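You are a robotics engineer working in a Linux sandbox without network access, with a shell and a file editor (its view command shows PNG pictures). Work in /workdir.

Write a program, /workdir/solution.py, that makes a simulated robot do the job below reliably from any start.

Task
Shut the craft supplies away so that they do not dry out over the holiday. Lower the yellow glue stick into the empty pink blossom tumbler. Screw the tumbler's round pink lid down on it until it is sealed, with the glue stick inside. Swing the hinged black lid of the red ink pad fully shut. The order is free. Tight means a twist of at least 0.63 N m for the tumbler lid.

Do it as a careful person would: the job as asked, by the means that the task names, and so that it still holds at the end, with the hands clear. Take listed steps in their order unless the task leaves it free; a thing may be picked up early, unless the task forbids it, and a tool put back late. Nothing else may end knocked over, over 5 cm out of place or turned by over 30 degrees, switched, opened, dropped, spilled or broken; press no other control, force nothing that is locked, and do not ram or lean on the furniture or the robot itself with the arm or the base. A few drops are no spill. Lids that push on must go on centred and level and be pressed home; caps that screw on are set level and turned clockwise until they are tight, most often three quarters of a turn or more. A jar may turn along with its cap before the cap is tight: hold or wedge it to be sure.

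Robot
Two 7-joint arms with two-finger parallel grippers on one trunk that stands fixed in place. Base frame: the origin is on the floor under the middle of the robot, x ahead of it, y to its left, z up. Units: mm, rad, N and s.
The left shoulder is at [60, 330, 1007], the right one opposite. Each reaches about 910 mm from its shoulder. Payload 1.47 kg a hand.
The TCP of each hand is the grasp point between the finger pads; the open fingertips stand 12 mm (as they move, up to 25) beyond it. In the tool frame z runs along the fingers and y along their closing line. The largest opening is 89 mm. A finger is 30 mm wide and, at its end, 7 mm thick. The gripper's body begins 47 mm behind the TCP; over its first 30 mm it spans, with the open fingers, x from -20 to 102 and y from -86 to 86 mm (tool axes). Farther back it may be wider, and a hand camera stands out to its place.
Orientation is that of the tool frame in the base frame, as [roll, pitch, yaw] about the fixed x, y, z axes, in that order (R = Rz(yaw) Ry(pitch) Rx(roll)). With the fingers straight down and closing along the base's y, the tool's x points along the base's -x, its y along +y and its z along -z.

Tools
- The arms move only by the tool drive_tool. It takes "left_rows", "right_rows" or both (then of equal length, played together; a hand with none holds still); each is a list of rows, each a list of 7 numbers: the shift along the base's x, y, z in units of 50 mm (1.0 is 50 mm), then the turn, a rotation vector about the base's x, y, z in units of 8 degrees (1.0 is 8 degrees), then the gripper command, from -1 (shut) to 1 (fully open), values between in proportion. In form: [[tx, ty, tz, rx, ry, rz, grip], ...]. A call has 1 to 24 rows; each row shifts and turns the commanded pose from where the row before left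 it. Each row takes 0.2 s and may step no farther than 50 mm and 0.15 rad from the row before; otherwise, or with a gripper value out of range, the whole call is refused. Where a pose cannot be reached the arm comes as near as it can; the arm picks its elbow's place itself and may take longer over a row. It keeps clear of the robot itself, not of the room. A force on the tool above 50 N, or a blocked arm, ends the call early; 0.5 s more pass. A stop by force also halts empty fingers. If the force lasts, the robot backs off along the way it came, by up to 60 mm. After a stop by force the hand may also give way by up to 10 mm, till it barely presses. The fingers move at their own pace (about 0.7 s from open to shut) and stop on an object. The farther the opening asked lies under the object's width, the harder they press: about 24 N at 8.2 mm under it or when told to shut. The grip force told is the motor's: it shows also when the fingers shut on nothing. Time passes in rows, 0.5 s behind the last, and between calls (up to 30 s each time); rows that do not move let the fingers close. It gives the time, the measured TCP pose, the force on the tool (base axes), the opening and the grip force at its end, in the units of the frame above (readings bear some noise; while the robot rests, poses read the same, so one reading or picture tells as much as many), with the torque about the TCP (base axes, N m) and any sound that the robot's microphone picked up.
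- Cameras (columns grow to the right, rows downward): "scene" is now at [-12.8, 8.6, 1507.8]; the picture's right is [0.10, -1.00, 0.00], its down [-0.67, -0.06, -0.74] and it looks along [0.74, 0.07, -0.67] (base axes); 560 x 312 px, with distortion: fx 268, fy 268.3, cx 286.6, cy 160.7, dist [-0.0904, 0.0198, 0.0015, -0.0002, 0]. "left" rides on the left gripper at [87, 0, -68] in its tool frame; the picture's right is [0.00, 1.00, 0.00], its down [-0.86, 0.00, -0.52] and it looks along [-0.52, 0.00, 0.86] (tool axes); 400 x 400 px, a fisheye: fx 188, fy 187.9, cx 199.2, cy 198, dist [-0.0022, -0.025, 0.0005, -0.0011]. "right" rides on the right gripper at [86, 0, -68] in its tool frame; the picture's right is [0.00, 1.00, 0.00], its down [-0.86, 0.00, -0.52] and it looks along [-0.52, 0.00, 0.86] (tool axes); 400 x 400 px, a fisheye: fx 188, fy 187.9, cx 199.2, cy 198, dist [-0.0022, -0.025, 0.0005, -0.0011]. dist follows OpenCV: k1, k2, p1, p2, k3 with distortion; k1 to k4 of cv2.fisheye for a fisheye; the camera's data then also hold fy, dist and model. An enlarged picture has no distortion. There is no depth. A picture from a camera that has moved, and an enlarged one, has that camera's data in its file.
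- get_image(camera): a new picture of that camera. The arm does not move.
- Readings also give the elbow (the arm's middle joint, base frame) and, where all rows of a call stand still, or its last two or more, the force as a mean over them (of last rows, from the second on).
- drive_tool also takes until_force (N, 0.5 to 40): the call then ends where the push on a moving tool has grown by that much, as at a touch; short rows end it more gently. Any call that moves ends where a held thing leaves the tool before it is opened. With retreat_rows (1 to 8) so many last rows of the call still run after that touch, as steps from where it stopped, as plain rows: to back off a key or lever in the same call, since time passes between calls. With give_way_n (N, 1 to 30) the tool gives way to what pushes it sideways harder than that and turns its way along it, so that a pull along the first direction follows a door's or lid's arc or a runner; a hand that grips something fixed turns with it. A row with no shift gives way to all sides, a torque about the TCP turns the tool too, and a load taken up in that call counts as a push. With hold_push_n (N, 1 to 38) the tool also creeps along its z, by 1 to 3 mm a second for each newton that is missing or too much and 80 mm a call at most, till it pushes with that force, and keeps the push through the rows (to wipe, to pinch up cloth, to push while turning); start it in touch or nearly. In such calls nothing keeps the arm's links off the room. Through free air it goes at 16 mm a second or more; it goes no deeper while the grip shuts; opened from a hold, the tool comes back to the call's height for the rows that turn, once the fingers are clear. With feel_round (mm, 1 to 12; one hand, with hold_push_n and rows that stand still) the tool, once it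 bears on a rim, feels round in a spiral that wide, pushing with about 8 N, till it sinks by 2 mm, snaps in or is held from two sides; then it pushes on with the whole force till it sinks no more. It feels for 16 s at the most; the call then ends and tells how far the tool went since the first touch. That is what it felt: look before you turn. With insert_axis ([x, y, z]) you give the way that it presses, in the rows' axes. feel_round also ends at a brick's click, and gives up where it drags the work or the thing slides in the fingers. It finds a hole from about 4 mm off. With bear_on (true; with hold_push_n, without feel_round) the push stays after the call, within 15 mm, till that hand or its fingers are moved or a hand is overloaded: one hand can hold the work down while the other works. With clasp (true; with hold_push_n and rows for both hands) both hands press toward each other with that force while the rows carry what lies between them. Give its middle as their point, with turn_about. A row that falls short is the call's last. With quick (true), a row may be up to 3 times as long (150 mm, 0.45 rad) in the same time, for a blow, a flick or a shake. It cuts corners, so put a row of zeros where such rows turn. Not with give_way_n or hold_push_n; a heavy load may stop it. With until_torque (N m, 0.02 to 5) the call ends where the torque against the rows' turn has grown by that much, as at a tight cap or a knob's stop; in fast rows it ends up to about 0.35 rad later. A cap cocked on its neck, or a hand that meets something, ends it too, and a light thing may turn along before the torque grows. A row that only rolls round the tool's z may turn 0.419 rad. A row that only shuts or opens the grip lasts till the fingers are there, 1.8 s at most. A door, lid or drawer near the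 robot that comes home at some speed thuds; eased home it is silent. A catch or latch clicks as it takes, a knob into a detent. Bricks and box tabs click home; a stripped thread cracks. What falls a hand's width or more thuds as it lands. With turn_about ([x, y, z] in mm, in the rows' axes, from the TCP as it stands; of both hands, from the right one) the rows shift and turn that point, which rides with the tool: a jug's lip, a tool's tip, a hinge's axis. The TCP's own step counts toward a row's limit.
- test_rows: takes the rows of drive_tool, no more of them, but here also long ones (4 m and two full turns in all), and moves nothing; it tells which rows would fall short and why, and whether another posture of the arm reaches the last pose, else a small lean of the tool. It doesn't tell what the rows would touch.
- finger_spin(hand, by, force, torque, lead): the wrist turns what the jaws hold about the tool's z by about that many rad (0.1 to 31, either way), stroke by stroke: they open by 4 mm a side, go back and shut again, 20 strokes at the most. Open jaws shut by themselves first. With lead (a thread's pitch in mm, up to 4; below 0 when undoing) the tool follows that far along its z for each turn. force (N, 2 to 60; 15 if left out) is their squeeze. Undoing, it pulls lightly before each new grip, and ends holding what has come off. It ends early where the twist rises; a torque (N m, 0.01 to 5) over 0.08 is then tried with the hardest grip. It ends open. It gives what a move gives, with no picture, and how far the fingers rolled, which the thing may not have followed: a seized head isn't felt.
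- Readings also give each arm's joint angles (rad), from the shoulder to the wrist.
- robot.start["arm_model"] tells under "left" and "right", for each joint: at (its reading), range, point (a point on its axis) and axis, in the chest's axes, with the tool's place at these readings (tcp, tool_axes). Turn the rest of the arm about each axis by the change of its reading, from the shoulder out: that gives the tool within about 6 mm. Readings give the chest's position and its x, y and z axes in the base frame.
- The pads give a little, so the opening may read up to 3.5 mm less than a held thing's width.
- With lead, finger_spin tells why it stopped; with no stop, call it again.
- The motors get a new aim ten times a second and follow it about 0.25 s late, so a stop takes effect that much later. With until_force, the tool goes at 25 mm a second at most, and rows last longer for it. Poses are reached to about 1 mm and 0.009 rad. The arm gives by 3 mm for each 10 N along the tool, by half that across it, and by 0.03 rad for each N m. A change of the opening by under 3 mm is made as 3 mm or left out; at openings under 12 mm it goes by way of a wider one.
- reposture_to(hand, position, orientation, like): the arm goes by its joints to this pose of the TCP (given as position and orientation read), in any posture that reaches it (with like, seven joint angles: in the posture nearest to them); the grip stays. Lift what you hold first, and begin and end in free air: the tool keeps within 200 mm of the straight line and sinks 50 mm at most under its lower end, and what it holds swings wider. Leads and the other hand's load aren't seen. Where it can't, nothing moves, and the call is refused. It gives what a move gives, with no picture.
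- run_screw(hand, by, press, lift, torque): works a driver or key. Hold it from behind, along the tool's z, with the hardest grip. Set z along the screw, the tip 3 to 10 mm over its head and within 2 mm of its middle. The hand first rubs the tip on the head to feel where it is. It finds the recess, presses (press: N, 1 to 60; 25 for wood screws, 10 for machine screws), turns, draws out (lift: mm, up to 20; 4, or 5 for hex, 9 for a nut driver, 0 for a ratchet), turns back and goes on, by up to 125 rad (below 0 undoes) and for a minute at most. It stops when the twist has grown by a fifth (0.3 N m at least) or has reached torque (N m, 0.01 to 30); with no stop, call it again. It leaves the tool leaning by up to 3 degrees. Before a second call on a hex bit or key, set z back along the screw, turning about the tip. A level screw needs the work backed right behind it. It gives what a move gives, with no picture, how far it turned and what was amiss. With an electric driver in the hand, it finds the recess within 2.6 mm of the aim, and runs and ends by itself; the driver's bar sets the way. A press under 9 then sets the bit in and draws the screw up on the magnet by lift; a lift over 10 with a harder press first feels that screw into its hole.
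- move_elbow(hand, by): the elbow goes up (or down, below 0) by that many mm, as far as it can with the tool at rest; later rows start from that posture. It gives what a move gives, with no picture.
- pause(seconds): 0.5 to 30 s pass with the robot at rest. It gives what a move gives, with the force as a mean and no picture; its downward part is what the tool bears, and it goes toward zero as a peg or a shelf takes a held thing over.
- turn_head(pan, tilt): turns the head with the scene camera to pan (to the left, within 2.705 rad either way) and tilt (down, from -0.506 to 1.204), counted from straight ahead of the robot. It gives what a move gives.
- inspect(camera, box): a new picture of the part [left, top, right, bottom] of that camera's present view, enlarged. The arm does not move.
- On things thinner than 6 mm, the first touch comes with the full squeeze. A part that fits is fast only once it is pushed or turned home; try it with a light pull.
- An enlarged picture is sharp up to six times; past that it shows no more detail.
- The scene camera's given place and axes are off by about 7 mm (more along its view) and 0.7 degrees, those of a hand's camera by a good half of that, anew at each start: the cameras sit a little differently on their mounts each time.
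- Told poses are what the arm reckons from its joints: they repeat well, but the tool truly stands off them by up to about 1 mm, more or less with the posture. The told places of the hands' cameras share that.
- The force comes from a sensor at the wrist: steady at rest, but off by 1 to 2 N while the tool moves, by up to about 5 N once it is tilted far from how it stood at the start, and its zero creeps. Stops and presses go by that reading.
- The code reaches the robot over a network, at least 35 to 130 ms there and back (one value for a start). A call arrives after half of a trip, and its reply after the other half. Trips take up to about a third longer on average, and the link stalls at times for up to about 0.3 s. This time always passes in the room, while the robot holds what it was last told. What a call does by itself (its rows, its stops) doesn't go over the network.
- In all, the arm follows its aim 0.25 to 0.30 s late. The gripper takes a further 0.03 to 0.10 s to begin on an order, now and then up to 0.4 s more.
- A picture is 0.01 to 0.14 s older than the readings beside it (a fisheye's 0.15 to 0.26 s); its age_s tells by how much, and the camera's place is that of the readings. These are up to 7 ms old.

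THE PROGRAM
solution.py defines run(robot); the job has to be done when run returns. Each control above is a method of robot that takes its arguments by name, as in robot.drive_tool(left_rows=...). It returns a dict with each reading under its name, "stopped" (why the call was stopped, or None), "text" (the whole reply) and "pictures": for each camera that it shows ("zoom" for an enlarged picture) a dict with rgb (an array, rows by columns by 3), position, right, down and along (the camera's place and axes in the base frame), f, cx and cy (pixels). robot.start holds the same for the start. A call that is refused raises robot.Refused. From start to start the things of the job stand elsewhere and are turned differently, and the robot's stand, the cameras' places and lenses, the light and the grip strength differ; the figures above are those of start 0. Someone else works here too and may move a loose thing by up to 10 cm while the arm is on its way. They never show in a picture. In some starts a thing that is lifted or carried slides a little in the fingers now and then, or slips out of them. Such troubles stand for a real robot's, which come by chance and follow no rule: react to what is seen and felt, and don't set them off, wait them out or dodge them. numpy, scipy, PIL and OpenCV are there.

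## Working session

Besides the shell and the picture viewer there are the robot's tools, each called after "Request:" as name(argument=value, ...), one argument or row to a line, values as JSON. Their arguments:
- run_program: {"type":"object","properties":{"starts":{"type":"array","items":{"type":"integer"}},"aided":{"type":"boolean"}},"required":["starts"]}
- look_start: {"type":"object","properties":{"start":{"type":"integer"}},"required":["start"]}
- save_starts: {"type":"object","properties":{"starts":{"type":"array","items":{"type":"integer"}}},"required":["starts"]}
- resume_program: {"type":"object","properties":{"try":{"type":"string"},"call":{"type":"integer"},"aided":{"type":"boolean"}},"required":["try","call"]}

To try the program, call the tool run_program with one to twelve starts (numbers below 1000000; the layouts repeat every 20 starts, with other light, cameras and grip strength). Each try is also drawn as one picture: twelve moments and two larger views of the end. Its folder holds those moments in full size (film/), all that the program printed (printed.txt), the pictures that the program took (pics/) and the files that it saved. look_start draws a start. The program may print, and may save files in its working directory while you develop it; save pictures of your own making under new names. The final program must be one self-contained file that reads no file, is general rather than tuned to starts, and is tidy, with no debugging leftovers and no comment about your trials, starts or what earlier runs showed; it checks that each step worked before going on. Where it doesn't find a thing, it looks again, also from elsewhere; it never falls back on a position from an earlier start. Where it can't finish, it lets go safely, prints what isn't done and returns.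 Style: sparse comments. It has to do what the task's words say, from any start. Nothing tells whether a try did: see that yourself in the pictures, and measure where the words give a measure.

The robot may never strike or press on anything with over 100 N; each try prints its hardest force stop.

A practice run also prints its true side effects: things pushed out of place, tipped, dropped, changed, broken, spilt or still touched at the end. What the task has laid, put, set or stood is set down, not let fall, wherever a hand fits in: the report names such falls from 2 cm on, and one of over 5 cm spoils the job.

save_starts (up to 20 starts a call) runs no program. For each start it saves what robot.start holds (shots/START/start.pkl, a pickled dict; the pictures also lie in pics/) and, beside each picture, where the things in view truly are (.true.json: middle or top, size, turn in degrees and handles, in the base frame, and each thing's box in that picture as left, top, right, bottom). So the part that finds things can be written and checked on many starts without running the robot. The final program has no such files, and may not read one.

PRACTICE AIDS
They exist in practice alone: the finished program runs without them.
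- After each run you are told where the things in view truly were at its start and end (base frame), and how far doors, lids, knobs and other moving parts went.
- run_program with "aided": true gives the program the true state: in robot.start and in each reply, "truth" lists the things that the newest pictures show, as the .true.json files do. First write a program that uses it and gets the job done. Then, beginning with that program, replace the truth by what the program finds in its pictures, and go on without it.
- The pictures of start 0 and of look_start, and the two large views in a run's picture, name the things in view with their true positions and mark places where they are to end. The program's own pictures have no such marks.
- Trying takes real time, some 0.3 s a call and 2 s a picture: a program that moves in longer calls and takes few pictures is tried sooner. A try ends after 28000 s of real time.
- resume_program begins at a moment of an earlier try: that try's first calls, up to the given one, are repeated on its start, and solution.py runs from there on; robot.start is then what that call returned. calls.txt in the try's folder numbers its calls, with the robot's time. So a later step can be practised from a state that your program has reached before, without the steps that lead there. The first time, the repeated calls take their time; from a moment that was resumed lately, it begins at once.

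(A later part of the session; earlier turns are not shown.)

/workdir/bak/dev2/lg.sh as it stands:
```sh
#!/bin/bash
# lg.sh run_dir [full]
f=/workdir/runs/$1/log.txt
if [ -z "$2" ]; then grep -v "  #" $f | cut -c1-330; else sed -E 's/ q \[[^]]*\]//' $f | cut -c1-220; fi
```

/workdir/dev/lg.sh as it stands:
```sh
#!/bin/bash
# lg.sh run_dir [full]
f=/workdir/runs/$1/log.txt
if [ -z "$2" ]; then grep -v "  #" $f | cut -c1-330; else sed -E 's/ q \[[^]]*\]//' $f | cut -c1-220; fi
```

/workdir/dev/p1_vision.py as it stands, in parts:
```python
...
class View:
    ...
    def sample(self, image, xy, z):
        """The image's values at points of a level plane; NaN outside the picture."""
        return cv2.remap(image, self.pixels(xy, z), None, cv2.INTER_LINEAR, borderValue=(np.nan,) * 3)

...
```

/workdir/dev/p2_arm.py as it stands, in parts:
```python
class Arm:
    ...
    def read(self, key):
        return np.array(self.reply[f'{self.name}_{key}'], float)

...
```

Request:
run_program(
  starts=[300,302,303,304,306,307,311,312,313,317,318,314],
  aided=true,
)

```text
start 300: the program ran to its end; ended at 272 s after 152 calls; force stops 0; side effects: none; picture: runs/040_start300/film.png
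truly, at the start (base frame, mm): glue stick middle [770.0, 20.0, 788.0], turned -90.0 degrees; tumbler top [790.0, -100.0, 744.0], turned -90.0 degrees; blossom tumbler middle [790.0, -100.0, 811.0], turned -90.0 degrees; ink pad lid middle [784.0, 150.0, 784.0], turned to 100.6 degrees (shut 0.0, open 180.0)
truly, at the end (base frame, mm): glue stick middle [682.0, -137.0, 792.0], turned -104.0 degrees; tumbler top [691.0, -136.0, 744.0], turned -94.0 degrees; blossom tumbler middle [691.0, -136.0, 811.0], turned -94.0 degrees; ink pad lid middle [736.0, 149.0, 755.0], turned to -0.0 degrees (shut 0.0, open 180.0); tumbler lid middle [691.0, -136.0, 880.0], turned -84.0 degrees; ink pad middle [736.0, 149.0, 747.0], turned -90.0 degrees
truly, parts that move: ink pad lid turns from 0 (shut) to 180 (open) degrees: 100.6 at the start, -0 to 100.6 on the way, -0 at the end; left desk drawer slides from 0 (shut) to 330 (open) mm: 0 at the start, 0 to 0 on the way, 0 at the end; brown gel pen tip slides from 0 (shut) to 4 (open) mm: -0 at the start, -0 to -0 on the way, -0 at the end; brown gel pen clip turns from 0 (shut) to 12 (open) degrees: -0 at the start, -0 to -0 on the way, -0 at the end
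The lid took 339 degrees and 0.94 N m.
All done.

start 302: the program ran to its end; ended at 282 s after 161 calls; force stops 0; side effects: none; picture: runs/040_start302/film.png
truly, at the start (base frame, mm): glue stick middle [720.0, 120.0, 788.0], turned -90.0 degrees; tumbler top [740.0, 0.0, 744.0], turned -90.0 degrees; blossom tumbler middle [740.0, 0.0, 811.0], turned -90.0 degrees; ink pad lid middle [734.0, 250.0, 784.0], turned to 100.6 degrees (shut 0.0, open 180.0)
truly, at the end (base frame, mm): glue stick middle [612.0, 31.0, 792.0], turned -114.0 degrees; tumbler top [616.0, 30.0, 744.0], turned -86.0 degrees; blossom tumbler middle [616.0, 30.0, 811.0], turned -86.0 degrees; ink pad lid middle [688.0, 247.0, 755.0], turned to -0.0 degrees (shut 0.0, open 180.0); ink pad middle [689.0, 247.0, 747.0], turned -90.0 degrees; tumbler lid middle [616.0, 30.0, 880.0], turned -83.0 degrees; lilac puffy sticker middle [865.0, 308.0, 741.0], turned -90.0 degrees; rose puffy sticker middle [895.0, 332.0, 741.0], turned -90.0 degrees; brown gel pen tip middle [871.0, -246.0, 746.0], slid to -0.0 (shut 0.0, open 4.0); sticker sheet middle [900.0, 320.0, 740.0], turned -90.0 degrees
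truly, parts that move: ink pad lid turns from 0 (shut) to 180 (open) degrees: 100.6 at the start, -0 to 100.6 on the way, -0 at the end; left desk drawer slides from 0 (shut) to 330 (open) mm: 0 at the start, 0 to 0 on the way, 0 at the end; brown gel pen tip slides from 0 (shut) to 4 (open) mm: -0 at the start, -0 to -0 on the way, -0 at the end; brown gel pen clip turns from 0 (shut) to 12 (open) degrees: -0 at the start, -0 to -0 on the way, -0 at the end
stow_stick: the tumbler is not where it was seen
The lid took 340 degrees and 0.88 N m.
All done.

start 303: the program ran to its end; ended at 222 s after 117 calls; force stops 0; side effects: none; picture: runs/040_start303/film.png
truly, at the start (base frame, mm): glue stick middle [620.0, 70.0, 788.0], turned -90.0 degrees; tumbler top [640.0, -50.0, 744.0], turned -90.0 degrees; blossom tumbler middle [640.0, -50.0, 811.0], turned -90.0 degrees; ink pad lid middle [634.0, 200.0, 784.0], turned to 100.6 degrees (shut 0.0, open 180.0); ink pad middle [584.0, 200.0, 747.0], turned -90.0 degrees
truly, at the end (base frame, mm): glue stick middle [645.0, -55.0, 792.0], turned -103.0 degrees; tumbler top [639.0, -50.0, 744.0], turned -92.0 degrees; blossom tumbler middle [639.0, -50.0, 811.0], turned -92.0 degrees; ink pad lid middle [585.0, 200.0, 755.0], turned to -0.0 degrees (shut 0.0, open 180.0); brown gel pen tip middle [771.0, -296.0, 746.0], slid to -0.0 (shut 0.0, open 4.0); ink pad middle [586.0, 200.0, 747.0], turned -90.0 degrees; pale pink highlighter cap middle [794.0, -279.0, 745.0], turned -82.0 degrees; lilac puffy sticker middle [765.0, 258.0, 741.0], turned -90.0 degrees; blossom notebook middle [834.0, -396.0, 747.0], turned -81.0 degrees; raised right page middle [855.0, -527.0, 786.0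], its own corners [[742.0, -483.0, 753.0], [764.0, -608.0, 802.0], [966.0, -577.0, 802.0], [948.0, -451.0, 753.0]], 96% lying open; rose highlighter cap middle [791.0, -264.0, 746.0], turned -83.0 degrees; rose puffy sticker middle [795.0, 282.0, 741.0], turned -90.0 degrees; tumbler lid middle [639.0, -50.0, 880.0], turned -78.0 degrees; coral felt pen cap middle [795.0, -245.0, 746.0], turned -87.0 degrees; sticker sheet middle [800.0, 270.0, 740.0], turned -90.0 degrees; blue wave pen middle [828.0, -299.0, 745.0], turned -84.0 degrees
truly, parts that move: ink pad lid turns from 0 (shut) to 180 (open) degrees: 100.6 at the start, -0 to 100.6 on the way, -0 at the end; notebook cover turns from 0 (shut) to 180 (open) degrees: 180 at the start, 180 to 180 on the way, 180 at the end; left desk drawer slides from 0 (shut) to 330 (open) mm: 0 at the start, 0 to 0 on the way, 0 at the end; brown gel pen tip slides from 0 (shut) to 4 (open) mm: -0 at the start, -0 to -0 on the way, -0 at the end; brown gel pen clip turns from 0 (shut) to 12 (open) degrees: -0 at the start, -0 to -0 on the way, -0 at the end
The lid took 339 degrees and 0.87 N m.
All done.

start 304: the program ran to its end; ended at 345 s after 197 calls; force stops 0; side effects: none; picture: runs/040_start304/film.png
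truly, at the start (base frame, mm): glue stick middle [720.0, -30.0, 788.0], turned -90.0 degrees; blossom tumbler middle [740.0, -150.0, 811.0], turned -90.0 degrees; ink pad lid middle [734.0, 100.0, 784.0], turned to 100.6 degrees (shut 0.0, open 180.0)
truly, at the end (base frame, mm): glue stick middle [691.0, -162.0, 792.0], turned -49.0 degrees; tumbler top [690.0, -162.0, 744.0], turned -97.0 degrees; blossom tumbler middle [690.0, -162.0, 811.0], turned -97.0 degrees; ink pad lid middle [684.0, 100.0, 755.0], turned to -0.0 degrees (shut 0.0, open 180.0); tumbler lid middle [690.0, -162.0, 880.0], turned -84.0 degrees; brown gel pen tip middle [871.0, -396.0, 746.0], slid to -0.0 (shut 0.0, open 4.0); rose highlighter cap middle [891.0, -364.0, 746.0], turned -83.0 degrees; pale pink highlighter cap middle [894.0, -379.0, 745.0], turned -82.0 degrees; coral felt pen cap middle [895.0, -345.0, 746.0], turned -87.0 degrees
truly, parts that move: ink pad lid turns from 0 (shut) to 180 (open) degrees: 100.6 at the start, -0 to 100.6 on the way, -0 at the end; left desk drawer slides from 0 (shut) to 330 (open) mm: 0 at the start, 0 to 0 on the way, 0 at the end; kitchen scale tare button slides from 0 (shut) to 2 (open) mm: -0 at the start, -0 to -0 on the way, -0 at the end; brown gel pen tip slides from 0 (shut) to 4 (open) mm: -0 at the start, -0 to -0 on the way, -0 at the end; brown gel pen clip turns from 0 (shut) to 12 (open) degrees: -0 at the start, -0 to -0 on the way, -0 at the end
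stow_stick: the views of the tumbler disagree
stow_stick: stopped in row 10 (right hand): the held thing left the tool
stow_stick: the tumbler is not where it was seen
seal: the tumbler is not where it was seen
The lid took 339 degrees and 0.86 N m.
All done.

start 306: the program ran to its end; ended at 287 s after 164 calls; force stops 0; side effects: none; picture: runs/040_start306/film.png
truly, at the start (base frame, mm): glue stick middle [670.0, 70.0, 788.0], turned -90.0 degrees; tumbler top [690.0, -50.0, 744.0], turned -90.0 degrees; blossom tumbler middle [690.0, -50.0, 811.0], turned -90.0 degrees; ink pad lid middle [684.0, 200.0, 784.0], turned to 100.6 degrees (shut 0.0, open 180.0)
truly, at the end (base frame, mm): glue stick middle [674.0, -67.0, 792.0], turned -91.0 degrees; tumbler top [661.0, -56.0, 744.0], turned -91.0 degrees; blossom tumbler middle [661.0, -56.0, 811.0], turned -91.0 degrees; ink pad lid middle [635.0, 200.0, 755.0], turned to -0.0 degrees (shut 0.0, open 180.0); ink pad middle [635.0, 200.0, 747.0], turned -90.0 degrees; tumbler lid middle [661.0, -56.0, 880.0], turned -83.0 degrees; brown gel pen tip middle [821.0, -296.0, 746.0], slid to -0.0 (shut 0.0, open 4.0); lilac puffy sticker middle [815.0, 258.0, 741.0], turned -90.0 degrees; pale pink highlighter cap middle [844.0, -279.0, 745.0], turned -82.0 degrees; rose highlighter cap middle [841.0, -264.0, 746.0], turned -83.0 degrees; rose puffy sticker middle [845.0, 282.0, 741.0], turned -90.0 degrees; blossom notebook middle [884.0, -396.0, 747.0], turned -81.0 degrees; raised right page middle [905.0, -527.0, 786.0], its own corners [[793.0, -483.0, 753.0], [814.0, -608.0, 802.0], [1016.0, -576.0, 802.0], [998.0, -451.0, 753.0]], 96% lying open; coral felt pen cap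 middle [845.0, -245.0, 746.0], turned -87.0 degrees; sticker sheet middle [850.0, 270.0, 740.0], turned -90.0 degrees; blue wave pen middle [878.0, -299.0, 745.0], turned -84.0 degrees
truly, parts that move: ink pad lid turns from 0 (shut) to 180 (open) degrees: 100.6 at the start, -0 to 100.6 on the way, -0 at the end; left desk drawer slides from 0 (shut) to 330 (open) mm: 0 at the start, 0 to 0 on the way, 0 at the end; brown gel pen tip slides from 0 (shut) to 4 (open) mm: -0 at the start, -0 to -0 on the way, -0 at the end; brown gel pen clip turns from 0 (shut) to 12 (open) degrees: -0 at the start, -0 to -0 on the way, -0 at the end
shut_pad: the pad is not where it was seen
stow_stick: the views of the tumbler disagree
The lid took 341 degrees and 0.85 N m.
All done.

start 307: the program ran to its end; ended at 248 s after 133 calls; force stops 0; side effects: none; picture: runs/040_start307/film.png
truly, at the start (base frame, mm): glue stick middle [670.0, -30.0, 788.0], turned -90.0 degrees; tumbler top [690.0, -150.0, 744.0], turned -90.0 degrees; blossom tumbler middle [690.0, -150.0, 811.0], turned -90.0 degrees; ink pad lid middle [684.0, 100.0, 784.0], turned to 100.6 degrees (shut 0.0, open 180.0)
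truly, at the end (base frame, mm): glue stick middle [686.0, -148.0, 792.0], turned -145.0 degrees; tumbler top [689.0, -148.0, 744.0], turned -95.0 degrees; blossom tumbler middle [689.0, -148.0, 811.0], turned -95.0 degrees; ink pad lid middle [634.0, 100.0, 755.0], turned to -0.0 degrees (shut 0.0, open 180.0); tumbler lid middle [689.0, -148.0, 880.0], turned -84.0 degrees; brown gel pen tip middle [821.0, -396.0, 746.0], slid to -0.0 (shut 0.0, open 4.0); rose highlighter cap middle [841.0, -364.0, 746.0], turned -83.0 degrees; pale pink highlighter cap middle [844.0, -379.0, 745.0], turned -82.0 degrees; coral felt pen cap middle [845.0, -345.0, 746.0], turned -87.0 degrees; blue wave pen middle [878.0, -399.0, 745.0], turned -84.0 degrees; brown gel pen middle [880.0, -387.0, 745.0], turned -81.0 degrees; blossom notebook middle [884.0, -496.0, 747.0], turned -81.0 degrees; rose highlighter middle [897.0, -357.0, 745.0], turned -83.0 degrees; pale pink highlighter middle [900.0, -372.0, 745.0], turned -82.0 degrees; brown gel pen clip middle [916.0, -385.0, 748.0], turned to -0.0 degrees (shut 0.0, open 12.0); coral felt pen middle [901.0, -342.0, 745.0], turned -87.0 degrees
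truly, parts that move: ink pad lid turns from 0 (shut) to 180 (open) degrees: 100.6 at the start, -0 to 100.6 on the way, -0 at the end; blue wave pen clip turns from 0 (shut) to 12 (open) degrees: -0 at the start, -0 to -0 on the way, -0 at the end; left desk drawer slides from 0 (shut) to 330 (open) mm: 0 at the start, 0 to 0 on the way, 0 at the end; brown gel pen tip slides from 0 (shut) to 4 (open) mm: -0 at the start, -0 to -0 on the way, -0 at the end; brown gel pen clip turns from 0 (shut) to 12 (open) degrees: -0 at the start, -0 to -0 on the way, -0 at the end
seal: the tumbler is not where it was seen
The lid took 340 degrees and 0.87 N m.
All done.

start 311: the program ran to its end; ended at 405 s after 231 calls; force stops 0; side effects: none; picture: runs/040_start311/film.png
truly, at the start (base frame, mm): glue stick middle [770.0, 70.0, 788.0], turned -90.0 degrees; tumbler top [790.0, -50.0, 744.0], turned -90.0 degrees; blossom tumbler middle [790.0, -50.0, 811.0], turned -90.0 degrees; ink pad lid middle [784.0, 200.0, 784.0], turned to 100.6 degrees (shut 0.0, open 180.0)
truly, at the end (base frame, mm): glue stick middle [644.0, -29.0, 792.0], turned 82.0 degrees; tumbler top [645.0, -29.0, 744.0], turned -85.0 degrees; blossom tumbler middle [645.0, -29.0, 811.0], turned -85.0 degrees; ink pad lid middle [735.0, 200.0, 755.0], turned to -0.0 degrees (shut 0.0, open 180.0); ink pad middle [736.0, 200.0, 747.0], turned -90.0 degrees; tumbler lid middle [645.0, -29.0, 883.0], turned -90.0 degrees
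truly, parts that move: ink pad lid turns from 0 (shut) to 180 (open) degrees: 100.6 at the start, -0 to 100.6 on the way, -0 at the end; left desk drawer slides from 0 (shut) to 330 (open) mm: 0 at the start, 0 to 0 on the way, 0 at the end; brown gel pen tip slides from 0 (shut) to 4 (open) mm: -0 at the start, -0 to -0 on the way, -0 at the end; turquoise gel pen button slides from 0 (shut) to 5 (open) mm: -0 at the start, -0 to -0 on the way, -0 at the end; brown gel pen clip turns from 0 (shut) to 12 (open) degrees: -0 at the start, -0 to -0 on the way, -0 at the end
stow_stick: the tumbler is not where it was seen
stow_stick: stopped in row 4 (left hand): the held thing left the tool
stow_stick: room had to be made for taking the stick
seal: the tumbler is not where it was seen
seal: the tumbler is not where it was seen
seal: the tumbler is not where it was seen
seal: the tumbler is not where it was seen
seal: the tumbler is not where it was seen
seal: the tumbler is not where it was seen
seal: the tumbler is not where it was seen
seal: the tumbler is not where it was seen
seal: the tumbler is not where it was seen
seal: the tumbler is not where it was seen
seal: the tumbler is not where it was seen
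seal: the tumbler is not where it was seen
Not done: sealing the tumbler

start 312: the program ran to its end; ended at 257 s after 150 calls; force stops 0; side effects: none; picture: runs/040_start312/film.png
truly, at the start (base frame, mm): glue stick middle [720.0, 20.0, 788.0], turned -90.0 degrees; tumbler top [740.0, -100.0, 744.0], turned -90.0 degrees; blossom tumbler middle [740.0, -100.0, 811.0], turned -90.0 degrees; ink pad lid middle [734.0, 150.0, 784.0], turned to 100.6 degrees (shut 0.0, open 180.0)
truly, at the end (base frame, mm): glue stick middle [655.0, -73.0, 792.0], turned -116.0 degrees; tumbler top [659.0, -72.0, 744.0], turned -92.0 degrees; blossom tumbler middle [659.0, -72.0, 811.0], turned -92.0 degrees; ink pad lid middle [685.0, 149.0, 755.0], turned to -0.0 degrees (shut 0.0, open 180.0); tumbler lid middle [659.0, -72.0, 880.0], turned -89.0 degrees; brown gel pen tip middle [871.0, -346.0, 746.0], slid to -0.0 (shut 0.0, open 4.0); ink pad middle [686.0, 149.0, 747.0], turned -90.0 degrees; pale pink highlighter cap middle [894.0, -329.0, 745.0], turned -82.0 degrees; rose highlighter cap middle [891.0, -314.0, 746.0], turned -83.0 degrees; coral felt pen cap middle [895.0, -295.0, 746.0], turned -87.0 degrees
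truly, parts that move: ink pad lid turns from 0 (shut) to 180 (open) degrees: 100.6 at the start, -0 to 100.6 on the way, -0 at the end; left desk drawer slides from 0 (shut) to 330 (open) mm: 0 at the start, 0 to 0 on the way, 0 at the end; kitchen scale tare button slides from 0 (shut) to 2 (open) mm: -0 at the start, -0 to -0 on the way, -0 at the end; brown gel pen tip slides from 0 (shut) to 4 (open) mm: -0 at the start, -0 to -0 on the way, -0 at the end; brown gel pen clip turns from 0 (shut) to 12 (open) degrees: -0 at the start, -0 to -0 on the way, -0 at the end
stow_stick: the views of the tumbler disagree
The lid took 339 degrees and 0.93 N m.
All done.

start 313: the program ran to its end; ended at 275 s after 152 calls; force stops 0; side effects: none; picture: runs/040_start313/film.png
truly, at the start (base frame, mm): glue stick middle [720.0, 70.0, 788.0], turned -90.0 degrees; tumbler top [740.0, -50.0, 744.0], turned -90.0 degrees; blossom tumbler middle [740.0, -50.0, 811.0], turned -90.0 degrees; ink pad lid middle [734.0, 200.0, 784.0], turned to 100.6 degrees (shut 0.0, open 180.0)
truly, at the end (base frame, mm): glue stick middle [665.0, -64.0, 792.0], turned -108.0 degrees; tumbler top [660.0, -61.0, 744.0], turned -92.0 degrees; blossom tumbler middle [660.0, -61.0, 811.0], turned -92.0 degrees; ink pad lid middle [685.0, 200.0, 755.0], turned to -0.0 degrees (shut 0.0, open 180.0); tumbler lid middle [660.0, -61.0, 880.0], turned -79.0 degrees; ink pad middle [686.0, 200.0, 747.0], turned -90.0 degrees; brown gel pen tip middle [871.0, -296.0, 746.0], slid to -0.0 (shut 0.0, open 4.0); lilac puffy sticker middle [865.0, 258.0, 741.0], turned -90.0 degrees; pale pink highlighter cap middle [894.0, -279.0, 745.0], turned -82.0 degrees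; rose highlighter cap middle [891.0, -264.0, 746.0], turned -83.0 degrees
truly, parts that move: ink pad lid turns from 0 (shut) to 180 (open) degrees: 100.6 at the start, -0 to 100.6 on the way, -0 at the end; left desk drawer slides from 0 (shut) to 330 (open) mm: 0 at the start, 0 to 0 on the way, 0 at the end; kitchen scale tare button slides from 0 (shut) to 2 (open) mm: -0 at the start, -0 to -0 on the way, -0 at the end; brown gel pen tip slides from 0 (shut) to 4 (open) mm: -0 at the start, -0 to -0 on the way, -0 at the end; brown gel pen clip turns from 0 (shut) to 12 (open) degrees: -0 at the start, -0 to -0 on the way, -0 at the end
The lid took 338 degrees and 0.92 N m.
All done.

start 317: the program ran to its end; ended at 270 s after 156 calls; force stops 0; side effects: none; picture: runs/040_start317/film.png
truly, at the start (base frame, mm): glue stick middle [670.0, 120.0, 788.0], turned -90.0 degrees; tumbler top [690.0, 0.0, 744.0], turned -90.0 degrees; blossom tumbler middle [690.0, 0.0, 811.0], turned -90.0 degrees; ink pad lid middle [684.0, 250.0, 784.0], turned to 100.6 degrees (shut 0.0, open 180.0); ink pad middle [634.0, 250.0, 747.0], turned -90.0 degrees
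truly, at the end (base frame, mm): glue stick middle [628.0, 0.0, 792.0], turned -131.0 degrees; tumbler top [628.0, -1.0, 744.0], turned -89.0 degrees; blossom tumbler middle [628.0, -1.0, 811.0], turned -89.0 degrees; ink pad lid middle [635.0, 250.0, 755.0], turned to -0.0 degrees (shut 0.0, open 180.0); ink pad middle [636.0, 250.0, 747.0], turned -90.0 degrees; lilac puffy sticker middle [815.0, 308.0, 741.0], turned -90.0 degrees; rose puffy sticker middle [845.0, 332.0, 741.0], turned -90.0 degrees; raised right page middle [905.0, -477.0, 786.0], its own corners [[793.0, -433.0, 753.0], [814.0, -558.0, 802.0], [1016.0, -527.0, 802.0], [998.0, -401.0, 753.0]], 96% lying open; sticker sheet middle [850.0, 320.0, 740.0], turned -90.0 degrees; brown gel pen tip middle [821.0, -246.0, 746.0], slid to -0.0 (shut 0.0, open 4.0); blossom notebook middle [884.0, -346.0, 747.0], turned -81.0 degrees; pale puffy sticker middle [875.0, 308.0, 741.0], turned -90.0 degrees; pale pink highlighter cap middle [844.0, -229.0, 745.0], turned -82.0 degrees; rose highlighter cap middle [841.0, -214.0, 746.0], turned -83.0 degrees; red felt pen cap middle [877.0, -686.0, 861.0], turned 78.0 degrees; brown felt pen cap middle [888.0, -678.0, 861.0], turned -12.0 degrees
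truly, parts that move: ink pad lid turns from 0 (shut) to 180 (open) degrees: 100.6 at the start, -0 to 100.6 on the way, -0 at the end; left desk drawer slides from 0 (shut) to 330 (open) mm: 0 at the start, 0 to 0 on the way, 0 at the end; kitchen scale tare button slides from 0 (shut) to 2 (open) mm: -0 at the start, -0 to -0 on the way, -0 at the end; brown gel pen tip slides from 0 (shut) to 4 (open) mm: -0 at the start, -0 to -0 on the way, -0 at the end; brown gel pen clip turns from 0 (shut) to 12 (open) degrees: -0 at the start, -0 to -0 on the way, -0 at the end
The lid took 339 degrees and 0.98 N m.
All done.

start 318: the program ran to its end; ended at 236 s after 127 calls; force stops 0; side effects: none; picture: runs/040_start318/film.png
truly, at the start (base frame, mm): glue stick middle [570.0, -30.0, 788.0], turned -90.0 degrees; tumbler top [590.0, -150.0, 744.0], turned -90.0 degrees; blossom tumbler middle [590.0, -150.0, 811.0], turned -90.0 degrees; ink pad lid middle [584.0, 100.0, 784.0], turned to 100.6 degrees (shut 0.0, open 180.0); ink pad middle [534.0, 100.0, 747.0], turned -90.0 degrees; tumbler lid middle [550.0, -300.0, 751.0], turned -90.0 degrees
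truly, at the end (base frame, mm): glue stick middle [591.0, -150.0, 792.0], turned -119.0 degrees; tumbler top [590.0, -150.0, 744.0], turned -100.0 degrees; blossom tumbler middle [590.0, -150.0, 811.0], turned -100.0 degrees; ink pad lid middle [535.0, 100.0, 755.0], turned to -0.0 degrees (shut 0.0, open 180.0); tumbler lid middle [590.0, -150.0, 880.0], turned -93.0 degrees; brown gel pen tip middle [721.0, -396.0, 746.0], slid to -0.0 (shut 0.0, open 4.0); pale pink highlighter cap middle [744.0, -379.0, 745.0], turned -82.0 degrees; rose highlighter cap middle [741.0, -364.0, 746.0], turned -83.0 degrees; coral felt pen cap middle [745.0, -345.0, 746.0], turned -87.0 degrees; blue wave pen middle [778.0, -399.0, 745.0], turned -84.0 degrees; brown gel pen middle [780.0, -387.0, 745.0], turned -81.0 degrees; kitchen scale tare button middle [894.0, 430.0, 819.0], slid to -0.0 (shut 0.0, open 2.0); blossom notebook middle [784.0, -496.0, 747.0], turned -81.0 degrees; rose highlighter middle [797.0, -357.0, 745.0], turned -83.0 degrees; pale pink highlighter middle [800.0, -372.0, 745.0], turned -82.0 degrees; brown gel pen clip middle [816.0, -385.0, 748.0], turned to -0.0 degrees (shut 0.0, open 12.0)
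truly, parts that move: ink pad lid turns from 0 (shut) to 180 (open) degrees: 100.6 at the start, -0 to 100.6 on the way, -0 at the end; kitchen scale tare button slides from 0 (shut) to 2 (open) mm: -0 at the start, -0 to -0 on the way, -0 at the end; blue wave pen clip turns from 0 (shut) to 12 (open) degrees: -0 at the start, -0 to -0 on the way, -0 at the end; left desk drawer slides from 0 (shut) to 330 (open) mm: 0 at the start, 0 to 0 on the way, 0 at the end; brown gel pen tip slides from 0 (shut) to 4 (open) mm: -0 at the start, -0 to -0 on the way, -0 at the end; brown gel pen clip turns from 0 (shut) to 12 (open) degrees: -0 at the start, -0 to -0 on the way, -0 at the end
shut_pad: the pad is not where it was seen
The lid took 339 degrees and 0.92 N m.
All done.

start 314: the program ran to its end; ended at 282 s after 157 calls; force stops 0; side effects: none; picture: runs/040_start314/film.png
truly, at the start (base frame, mm): glue stick middle [570.0, 120.0, 788.0], turned -90.0 degrees; blossom tumbler middle [590.0, 0.0, 811.0], turned -90.0 degrees; ink pad lid middle [584.0, 250.0, 784.0], turned to 100.6 degrees (shut 0.0, open 180.0); ink pad middle [534.0, 250.0, 747.0], turned -90.0 degrees
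truly, at the end (base frame, mm): glue stick middle [585.0, -2.0, 792.0], turned -120.0 degrees; tumbler top [591.0, 1.0, 744.0], turned -90.0 degrees; blossom tumbler middle [591.0, 1.0, 811.0], turned -90.0 degrees; ink pad lid middle [534.0, 250.0, 755.0], turned to -0.0 degrees (shut 0.0, open 180.0); raised right page middle [805.0, -477.0, 786.0], its own corners [[693.0, -433.0, 753.0], [714.0, -558.0, 802.0], [916.0, -527.0, 802.0], [898.0, -401.0, 753.0]], 96% lying open; lilac puffy sticker middle [715.0, 308.0, 741.0], turned -90.0 degrees; rose puffy sticker middle [745.0, 332.0, 741.0], turned -90.0 degrees; sticker sheet middle [750.0, 320.0, 740.0], turned -90.0 degrees; ink pad middle [535.0, 250.0, 747.0], turned -90.0 degrees; blossom notebook middle [784.0, -346.0, 747.0], turned -81.0 degrees; pale puffy sticker middle [775.0, 308.0, 741.0], turned -90.0 degrees; brown felt pen cap middle [788.0, -677.0, 861.0], turned -12.0 degrees; red felt pen cap middle [777.0, -686.0, 861.0], turned 78.0 degrees; pale pink highlighter cap middle [744.0, -229.0, 745.0], turned -82.0 degrees; notebook cover middle [806.0, -493.0, 742.0], turned to 180.0 degrees (shut 0.0, open 180.0); rose highlighter cap middle [741.0, -214.0, 746.0], turned -83.0 degrees
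truly, parts that move: ink pad lid turns from 0 (shut) to 180 (open) degrees: 100.6 at the start, -0 to 100.6 on the way, -0 at the end; notebook cover turns from 0 (shut) to 180 (open) degrees: 180 at the start, 180 to 180 on the way, 180 at the end; left desk drawer slides from 0 (shut) to 330 (open) mm: 0 at the start, 0 to 0 on the way, 0 at the end; brown gel pen tip slides from 0 (shut) to 4 (open) mm: -0 at the start, -0 to -0 on the way, -0 at the end; brown gel pen clip turns from 0 (shut) to 12 (open) degrees: -0 at the start, -0 to -0 on the way, -0 at the end; blue wave pen clip turns from 0 (shut) to 12 (open) degrees: -0 at the start, -0 to -0 on the way, -0 at the end
stow_stick: the stick is not where it was seen
stow_stick: the stick does not stay in one place
The lid took 339 degrees and 0.87 N m.
All done.
```

```bash
cd /workdir; dev/lg.sh 040_start311 | cut -c1-210 | sed -n '1,200p' | tail -62 | head -46; echo; for s in 304 307; do echo == $s; dev/lg.sh 040_start$s | cut -c1-170 | grep -B5 -A3 "seal: the"; done; ls runs/040_start311/pics | grep png | tail -30 | tr '\n' ' '
```

```text
 125.5    fit mouth score 1.00 agree 0.99 [645.8 -30.4]
 125.5 look right high tumbler [645.8 -30.4] s=0.89 err=[0.8 0.6]
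 127.8    fit mouth score 1.00 agree 0.94 [645.3 -30.8]
 127.8 look right close tumbler [645.3 -30.8] s=0.89 err=[0.3 0.2]
 127.8 grasp tumbler right [645.3 -30.8 874. ] yaw 0.47 lean 0.00 open 89
 136.3 look left high lying stick [824. 140.] s=0.73 yaw=50 err=[3. 7.]
 140.2 look left high lying stick [820. 136.] s=0.74 yaw=50 err=[-1.  3.]
 146.9 look left close lying stick [820. 134.] s=0.86 yaw=50 err=[-1.  1.]
 146.9 grasp stick left [818.8 133.2 771.7] yaw 0.57 lean 0.60 open 62
 163.7 place left [763.6  75.5 771.7]
 163.7 PRINT stow_stick: room had to be made for taking the stick
 169.6 survey tumbler [632. -36.] s=0.88 err=[-13.  -5.] | lying stick [762.  66.] s=0.61 yaw=-24 err=[-3. -9.] | lid [ 744. -204.] s=0.86 err=[-6. -4.] | shut pad [724. 192.] s=0.97 yaw=0 err=[-12.  -8.] skew 
 174.8    fit mouth score 1.00 agree 0.98 [645.3 -30. ]
 174.8 look right high tumbler [645.3 -30. ] s=0.88 err=[0.3 1. ]
 177.0    fit mouth score 1.00 agree 0.94 [644.8 -30.7]
 177.0 look right close tumbler [644.8 -30.7] s=0.88 err=[-0.2  0.3]
 177.0 grasp tumbler right [644.8 -30.7 874. ] yaw 0.47 lean 0.00 open 89
 186.4 look left high lying stick [770.  76.] s=0.74 yaw=-22 err=[5. 1.]
 193.9 look left close lying stick [768.  76.] s=0.85 yaw=-20 err=[3. 1.]
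 193.9 grasp stick left [729.6  91.5 769.3] yaw -0.38 lean 0.96 open 46
 236.0 survey tumbler [632. -32.] s=0.85 err=[-13.  -3.] | None | lid [ 744. -204.] s=0.86 err=[-6. -4.] | shut pad [724. 192.] s=0.97 yaw=0 err=[-12.  -8.] skew [0. 0.] padlid -0.0 truelid [[750.0, -200.0, 751
 241.8    fit mouth score 0.97 agree 0.87 [645.2 -29.4]
 241.8 look right high tumbler [645.2 -29.4] s=0.85 err=[ 0.2 -0.4]
 244.2    fit mouth score 0.85 agree 0.84 [644.5 -29.5]
 244.2 look right close tumbler [644.5 -29.5] s=0.85 err=[-0.5 -0.5]
 244.2 grasp tumbler right [644.5 -29.5 874. ] yaw 0.47 lean 0.00 open 89
 248.2    fit lid score 1.00 agree 0.98 [ 752.3 -199.1]
 248.2 look right high lid [ 752.3 -199.1] s=0.86 err=[2.3 0.9]
 255.1    fit lid score 0.99 agree 1.00 [ 750.2 -200.2]
 255.1 look right close lid [ 750.2 -200.2] s=0.86 err=[ 0.2 -0.2]
 255.1 grasp lid right [ 750.2 -200.2  758.1] yaw 0.19 lean 0.10 open 89
 297.2    fit cap score 0.90 agree 0.83 [645.4 -28.7]
 297.2 look right high capped tumbler [645.4 -28.7] s=0.85 err=[0.4 0.3]
 298.7 PRINT seal: the tumbler is not where it was seen
 310.4 survey tumbler [636. -32.] s=0.27 err=[-9. -3.] | None | lid [ 944. -276.] s=0.26 err=[ 299. -247.] | shut pad [724. 192.] s=0.97 yaw=0 err=[-12.  -8.] skew [0. 0.] padlid -0.0 truelid [[645.0, -29.0, 88
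 315.0    fit mouth score 0.32 agree 0.48 [578.1  42.4]
 315.0 look right high tumbler [578.1  42.4] s=0.27 err=[-66.9  71.4]
 315.0 PRINT seal: the tumbler is not where it was seen
 318.7 survey tumbler [636. -32.] s=0.27 err=[-9. -3.] | None | lid [ 944. -276.] s=0.28 err=[ 299. -247.] | shut pad [724. 192.] s=0.97 yaw=0 err=[-12.  -8.] skew [0. 0.] padlid -0.0 truelid [[645.0, -29.0, 88
 323.2 PRINT seal: the tumbler is not where it was seen
 326.9 survey tumbler [636. -32.] s=0.27 err=[-9. -3.] | None | lid [ 944. -276.] s=0.26 err=[ 299. -247.] | shut pad [724. 192.] s=0.97 yaw=0 err=[-12.  -8.] skew [0. 0.] padlid -0.0 truelid [[645.0, -29.0, 88
 331.3 PRINT seal: the tumbler is not where it was seen
 335.0 survey tumbler [636. -32.] s=0.27 err=[-9. -3.] | None | lid [ 944. -276.] s=0.27 err=[ 299. -247.] | shut pad [724. 192.] s=0.97 yaw=0 err=[-12.  -8.] skew [0. 0.] padlid -0.0 truelid [[645.0, -29.0, 88
 339.3 PRINT seal: the tumbler is not where it was seen
 343.1 survey tumbler [636. -32.] s=0.27 err=[-9. -3.] | None | lid [ 944. -268.] s=0.27 err=[ 299. -239.] | shut pad [724. 192.] s=0.97 yaw=0 err=[-12.  -8.] skew [0. 0.] padlid -0.0 truelid [[645.0, -29.0, 88
 347.8 PRINT seal: the tumbler is not where it was seen

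== 304
 155.7 look right close lying stick [ 634. -140.] s=0.61 yaw=-154 err=[-1. -2.]
 155.7 grasp stick right [ 598.1 -160.7  769.3] yaw 0.52 lean 0.96 open 46
 192.8 survey tumbler [ 700. -184.] s=0.88 err=[ 11. -22.] | None | lid [ 712. -320.] s=0.91 err=[ 12. -20.] | shut pad [700.  76.] s=0.98 yaw=0 err=[ 15. -24.] skew [ 22
 197.2    fit mouth score 0.99 agree 0.91 [ 690.4 -162.3]
 197.2 look right high tumbler [ 690.4 -162.3] s=0.88 err=[ 1.4 -0.3]
 197.2 PRINT seal: the tumbler is not where it was seen
 200.3 survey tumbler [ 692. -160.] s=0.89 err=[3. 2.] | None | lid [ 704. -296.] s=0.89 err=[4. 4.] | shut pad [690.  98.] s=0.97 yaw=0 err=[ 5. -2.] skew [12.7  5.1] pa
 204.9    fit mouth score 1.00 agree 0.89 [ 690.1 -162.3]
 204.9 look right high tumbler [ 690.1 -162.3] s=0.89 err=[ 1.1 -0.3]
== 307
  59.3 look right close stick [670. -30.] s=0.82 err=[0. 0.]
  59.3 grasp stick right [669.4 -31.1 838.9] yaw 1.06 lean 0.10 open 56
  88.9 survey tumbler [ 668. -148.] s=0.86 err=[-22.   3.] | None | lid [ 628. -296.] s=0.93 err=[-22.   4.] | shut pad [614.  98.] s=0.97 yaw=0 err=[-21.  -2.] skew [0. 
  94.2    fit mouth score 1.00 agree 0.97 [ 690.8 -150. ]
  94.2 look right high tumbler [ 690.8 -150. ] s=0.86 err=[0.8 1. ]
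  94.2 PRINT seal: the tumbler is not where it was seen
  98.1 survey tumbler [ 688. -148.] s=0.87 err=[-2.  3.] | None | lid [ 652. -296.] s=0.93 err=[2. 4.] | shut pad [636.  96.] s=0.97 yaw=0 err=[ 1. -4.] skew [22.8 -2. ] 
 102.7    fit mouth score 0.92 agree 0.83 [ 690.4 -150.5]
 102.7 look right high tumbler [ 690.4 -150.5] s=0.87 err=[0.4 0.5]
166_right.png 169_zoom.png 172_right.png 175_zoom.png 178_right.png 180_zoom.png 202_right.png 204_zoom.png 211_zoom.png 213_right.png 217_zoom.png 219_right.png 222_zoom.png 224_right.png 228_zoom.png 230_right.png 233_zoom.png 235_right.png 239_zoom.png 241_right.png 244_zoom.png 247_right.png 251_zoom.png 253_right.png 256_zoom.png 258_right.png 261_zoom.png 265_right.png 268_zoom.png 270_right.png 
```

```bash
cd /workdir; P=runs/040_start311/pics; python3 - <<'E'
from PIL import Image
P='runs/040_start311/pics/'
M=Image.new('RGB',(1600,1000))
M.paste(Image.open(P+'202_right.png').convert('RGB').resize((530,530),Image.BICUBIC),(0,0))
M.paste(Image.open(P+'204_zoom.png').convert('RGB').resize((530,530),Image.BICUBIC),(530,0))
M.paste(Image.open(P+'213_right.png').convert('RGB').resize((530,530),Image.BICUBIC),(1060,0))
for k,f in enumerate(['211_zoom.png','217_zoom.png']):
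    i=Image.open(P+f).convert('RGB'); print(i.size); M.paste(i.resize((800,int(800*i.height/i.width)),Image.BICUBIC),(800*k,535))
M.save('pics/cap2.png')
E
```

```text
(560, 312)
(560, 312)
```

View /workdir/pics/cap2.png

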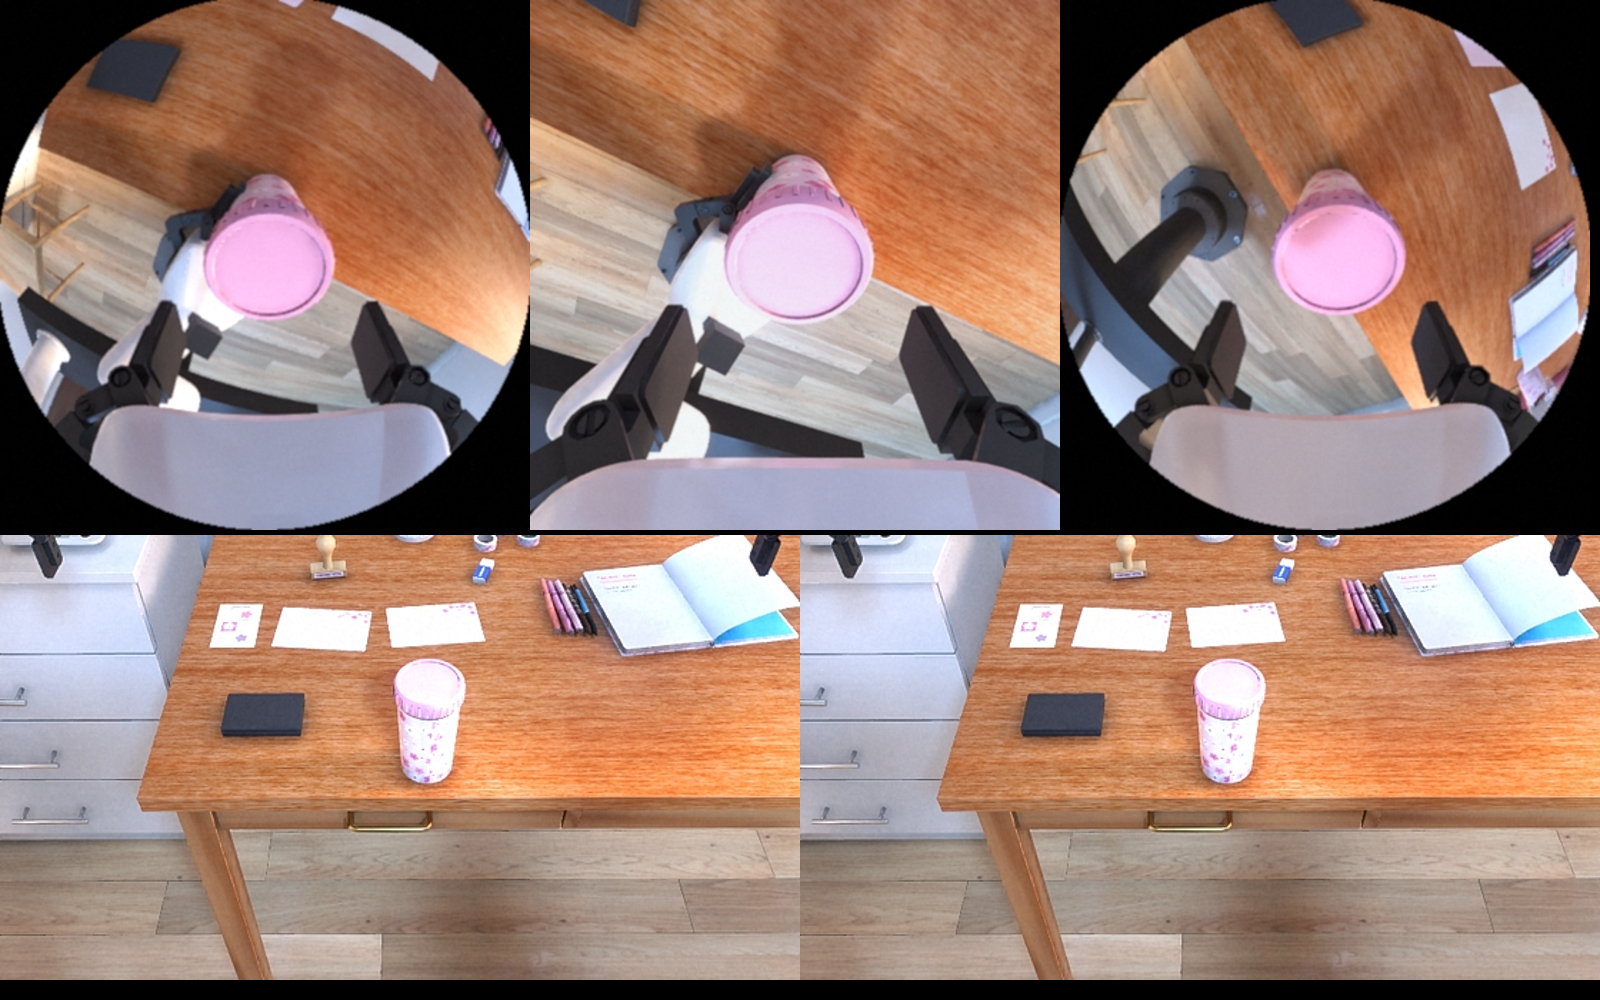

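```bash
cd /workdir; for r in runs/*; do n=$(ls $r/pics 2>/dev/null | grep -c png); [ $n -gt 0 ] && echo -n "$(basename $r):$n "; done; echo; ls shots | wc -l; python3 - <<'E'
import json, numpy as np
from PIL import Image
g={}; exec(open('dev/p1_vision.py').read(), g)
def load(f):
    p = json.load(open(f[:-3] + 'json')); p['rgb'] = np.array(Image.open(f).convert('RGB')); return p
for f in ['202_right','204_zoom','211_zoom','213_right']:
    p=load('runs/040_start311/pics/'+f+'.png'); v=g['View'](p)
    xy=np.array([645.,-29]) if f!='211_zoom' else np.array([634.,-33])
    for nm,pts,z in (('top',g['ring'](0,28),890),('edge',g['ring'](38,41),892)):
        s=v.sample(v.rgb,(xy+pts)[None],z)[0]
        print(f,nm,np.percentile(s,[10,50,90],axis=0).round().tolist(),'blue',np.median(v.sample(v.blue,(xy+pts)[None],z)).round(2),'pink',v.sample(v.masks['pink'],(xy+pts)[None],z).mean().round(2),'pale',v.sample(v.masks['pale'],(xy+pts)[None],z).mean().round(2))
E
```

```text
039_start1:33 039_start10:28 039_start14:26 039_start19:25 039_start5:27 039_start8:43 040_start300:29 040_start302:34 040_start303:25 040_start304:43 040_start306:36 040_start307:27 040_start311:63 040_start312:31 040_start313:28 040_start314:37 040_start317:29 040_start318:27 
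160
202_right top [[252.0, 187.0, 240.0], [254.0, 192.0, 243.0], [255.0, 196.0, 247.0]] blue 0.28 pink 1.0 pale 1.0
202_right edge [[185.0, 133.0, 171.0], [237.0, 181.0, 227.0], [255.0, 254.0, 255.0]] blue 0.23 pink 0.62 pale 1.0
204_zoom top [[241.0, 215.0, 246.0], [242.0, 220.0, 247.0], [243.0, 223.0, 248.0]] blue 0.18 pink 0.0 pale 1.0
204_zoom edge [[194.0, 148.0, 184.0], [238.0, 208.0, 240.0], [243.0, 245.0, 247.0]] blue 0.16 pink 0.29 pale 1.0
211_zoom top [[254.0, 246.0, 254.0], [254.0, 249.0, 254.0], [255.0, 253.0, 255.0]] blue 0.05 pink 0.01 pale 1.0
211_zoom edge [[219.0, 161.0, 200.0], [249.0, 225.0, 251.0], [255.0, 252.0, 254.0]] blue 0.12 pink 0.58 pale 0.99
213_right top [[254.0, 185.0, 234.0], [255.0, 197.0, 249.0], [255.0, 201.0, 252.0]] blue 0.25 pink 1.0 pale 1.0
213_right edge [[169.0, 124.0, 148.0], [213.0, 174.0, 186.0], [253.0, 188.0, 241.0]] blue 0.22 pink 0.67 pale 1.0
```

```bash
cd /workdir; cat dev/shots.py dev/t9.py dev/t10.py | head -90; ls shots/1000 shots/1000/pics; python3 -c "
import json;d=json.load(open('shots/1000/pics/000_scene.true.json'));print(str(d)[:900])"
```

```text
import pickle, glob, json, numpy as np, cv2
LAY = {0:(790,-100),1:(790,-150),2:(740,0),15:(740,0),3:(640,-50),9:(640,-50),4:(740,-150),5:(640,-100),10:(640,-100),16:(640,-100),6:(690,-50),7:(690,-150),8:(740,50),11:(790,-50),12:(740,-100),13:(740,-50),14:(590,0),17:(690,0),18:(590,-150),19:(640,0)}
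def starts(): return sorted(int(d.split('/')[-1]) for d in glob.glob('/workdir/shots/*'))
def truth(s):
    T=np.array(LAY[s%20],float); return {'tumbler':T,'stick':T+[-20,120],'lid':T+[-40,-150],'pad':T+[-56,250]}
def load(s): return pickle.load(open(f'/workdir/shots/{s}/start.pkl','rb'))['pictures']
def zoom(p):
    """emulate the program's zoomed view at pan 0, tilt .85"""
    K=np.array([[p['f'],0,p['cx']],[0,p['fy'],p['cy']],[0,0,1]]); A=np.array([p[k] for k in('right','down','along')])
    t=0.85; B=np.array([[0,-1,0],[-np.sin(t),0,-np.cos(t)],[np.cos(t),0,-np.sin(t)]])
    f=538; N=np.array([[f,0,280],[0,f,156],[0,0,1.]])
    m=cv2.initUndistortRectifyMap(K,np.array(p['dist'],float),B@A.T,N,(560,312),cv2.CV_32FC1)
    return dict(rgb=cv2.remap(p['rgb'],*m,cv2.INTER_CUBIC),position=p['position'],right=B[0],down=B[1],along=B[2],f=f,cx=280,cy=156)
import sys, glob, json; sys.path.insert(0,'dev')
from p1_vision import *; from data import *
np.set_printoptions(linewidth=200, precision=1, suppress=True)
for run in sorted(glob.glob('runs/020_start*')+glob.glob('runs/018_start*')):
    fs=[f for f in sorted(glob.glob(run+'/pics/*zoom.json')) if json.load(open(f))['position'][2]>1300]
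    v=View(pic('/workdir/'+fs[-2][:-5])); T=v.find('tumbler',[660,0],(300,520),4.0)
    v.ignore_tumbler(T.xy)
    print(run[5:], fs[-2][-13:-5], f'{T.score:.2f}', *[f'{k} {(g:=v.find(k,[660,0],(300,520),4.0)).score:.2f} {g.xy-T.xy}' for k in ('stick','lying stick','capped tumbler','pad')])
import sys; sys.path.insert(0,'dev')
from p1_vision import *; from shots import *
from multiprocessing import Pool
cv2.setNumThreads(1)
def one(s):
    v=View(zoom(load(s)['scene'])); T=truth(s); out={}
    for k,n in (('tumbler','tumbler'),('capped tumbler','tumbler'),('lid','lid'),('stick','stick'),('pad','pad')):
        if k=='lid': v.ignore_tumbler(out['xy'])
        g=v.find(k,np.array([660.,0]),(300,520),4.0); out[k]=(g.score,np.linalg.norm(g.xy-T[n]))
        if k=='tumbler': out['xy']=g.xy
    return s,out
with Pool(2) as P: R=P.map(one,starts())
for k in ('tumbler','capped tumbler','lid','stick','pad'):
    L=sorted((o[k][0],s,o[k][1]) for s,o in R)
    if k[0]=='c': L=L[::-1]
    print(k,'median %.2f'%L[len(L)//2][0],' '.join(f'{s}:{a:.2f}' for a,s,e in L[:12]),'| far:',' '.join(f'{s}:{e:.0f}({a:.2f})' for a,s,e in L if e>35 and k[0]!='c'))
shots/1000:
pics
start.pkl

shots/1000/pics:
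000_left.json
000_left.png
000_left.true.json
000_right.json
000_right.png
000_right.true.json
000_scene.json
000_scene.png
000_scene.true.json
{'time_s': 0.0, 'things': [{'name': 'glue stick', 'centre': [770.0, 20.0, 788.0], 'size': [25.0, 24.0, 97.0], 'yaw': -90.0, 'tilt': 0, 'foot_top_z': [740.0, 837.0], 'box': [231, 216, 240, 238]}, {'name': 'tumbler', 'top': [790.0, -100.0, 744.0], 'size': [46.0, 46.0], 'yaw': -90.0}, {'name': 'blossom tumbler', 'centre': [790.0, -100.0, 811.0], 'size': [78.0, 76.0, 142.0], 'yaw': -90.0, 'tilt': 0, 'foot_top_z': [740.0, 882.0], 'box': [253, 195, 273, 232]}, {'name': 'ink pad lid', 'centre': [784.0, 150.0, 784.0], 'handles': [[787.0, 150.0, 819.0]], 'moves': 'turns', 'axis': [0.0, 1.0, 0.0], 'pivot': [771.0, 150.0, 748.0], 'now': 100.6, 'shut_open': [0.0, 180.0], 'box': [187, 220, 218, 241]}]}
```

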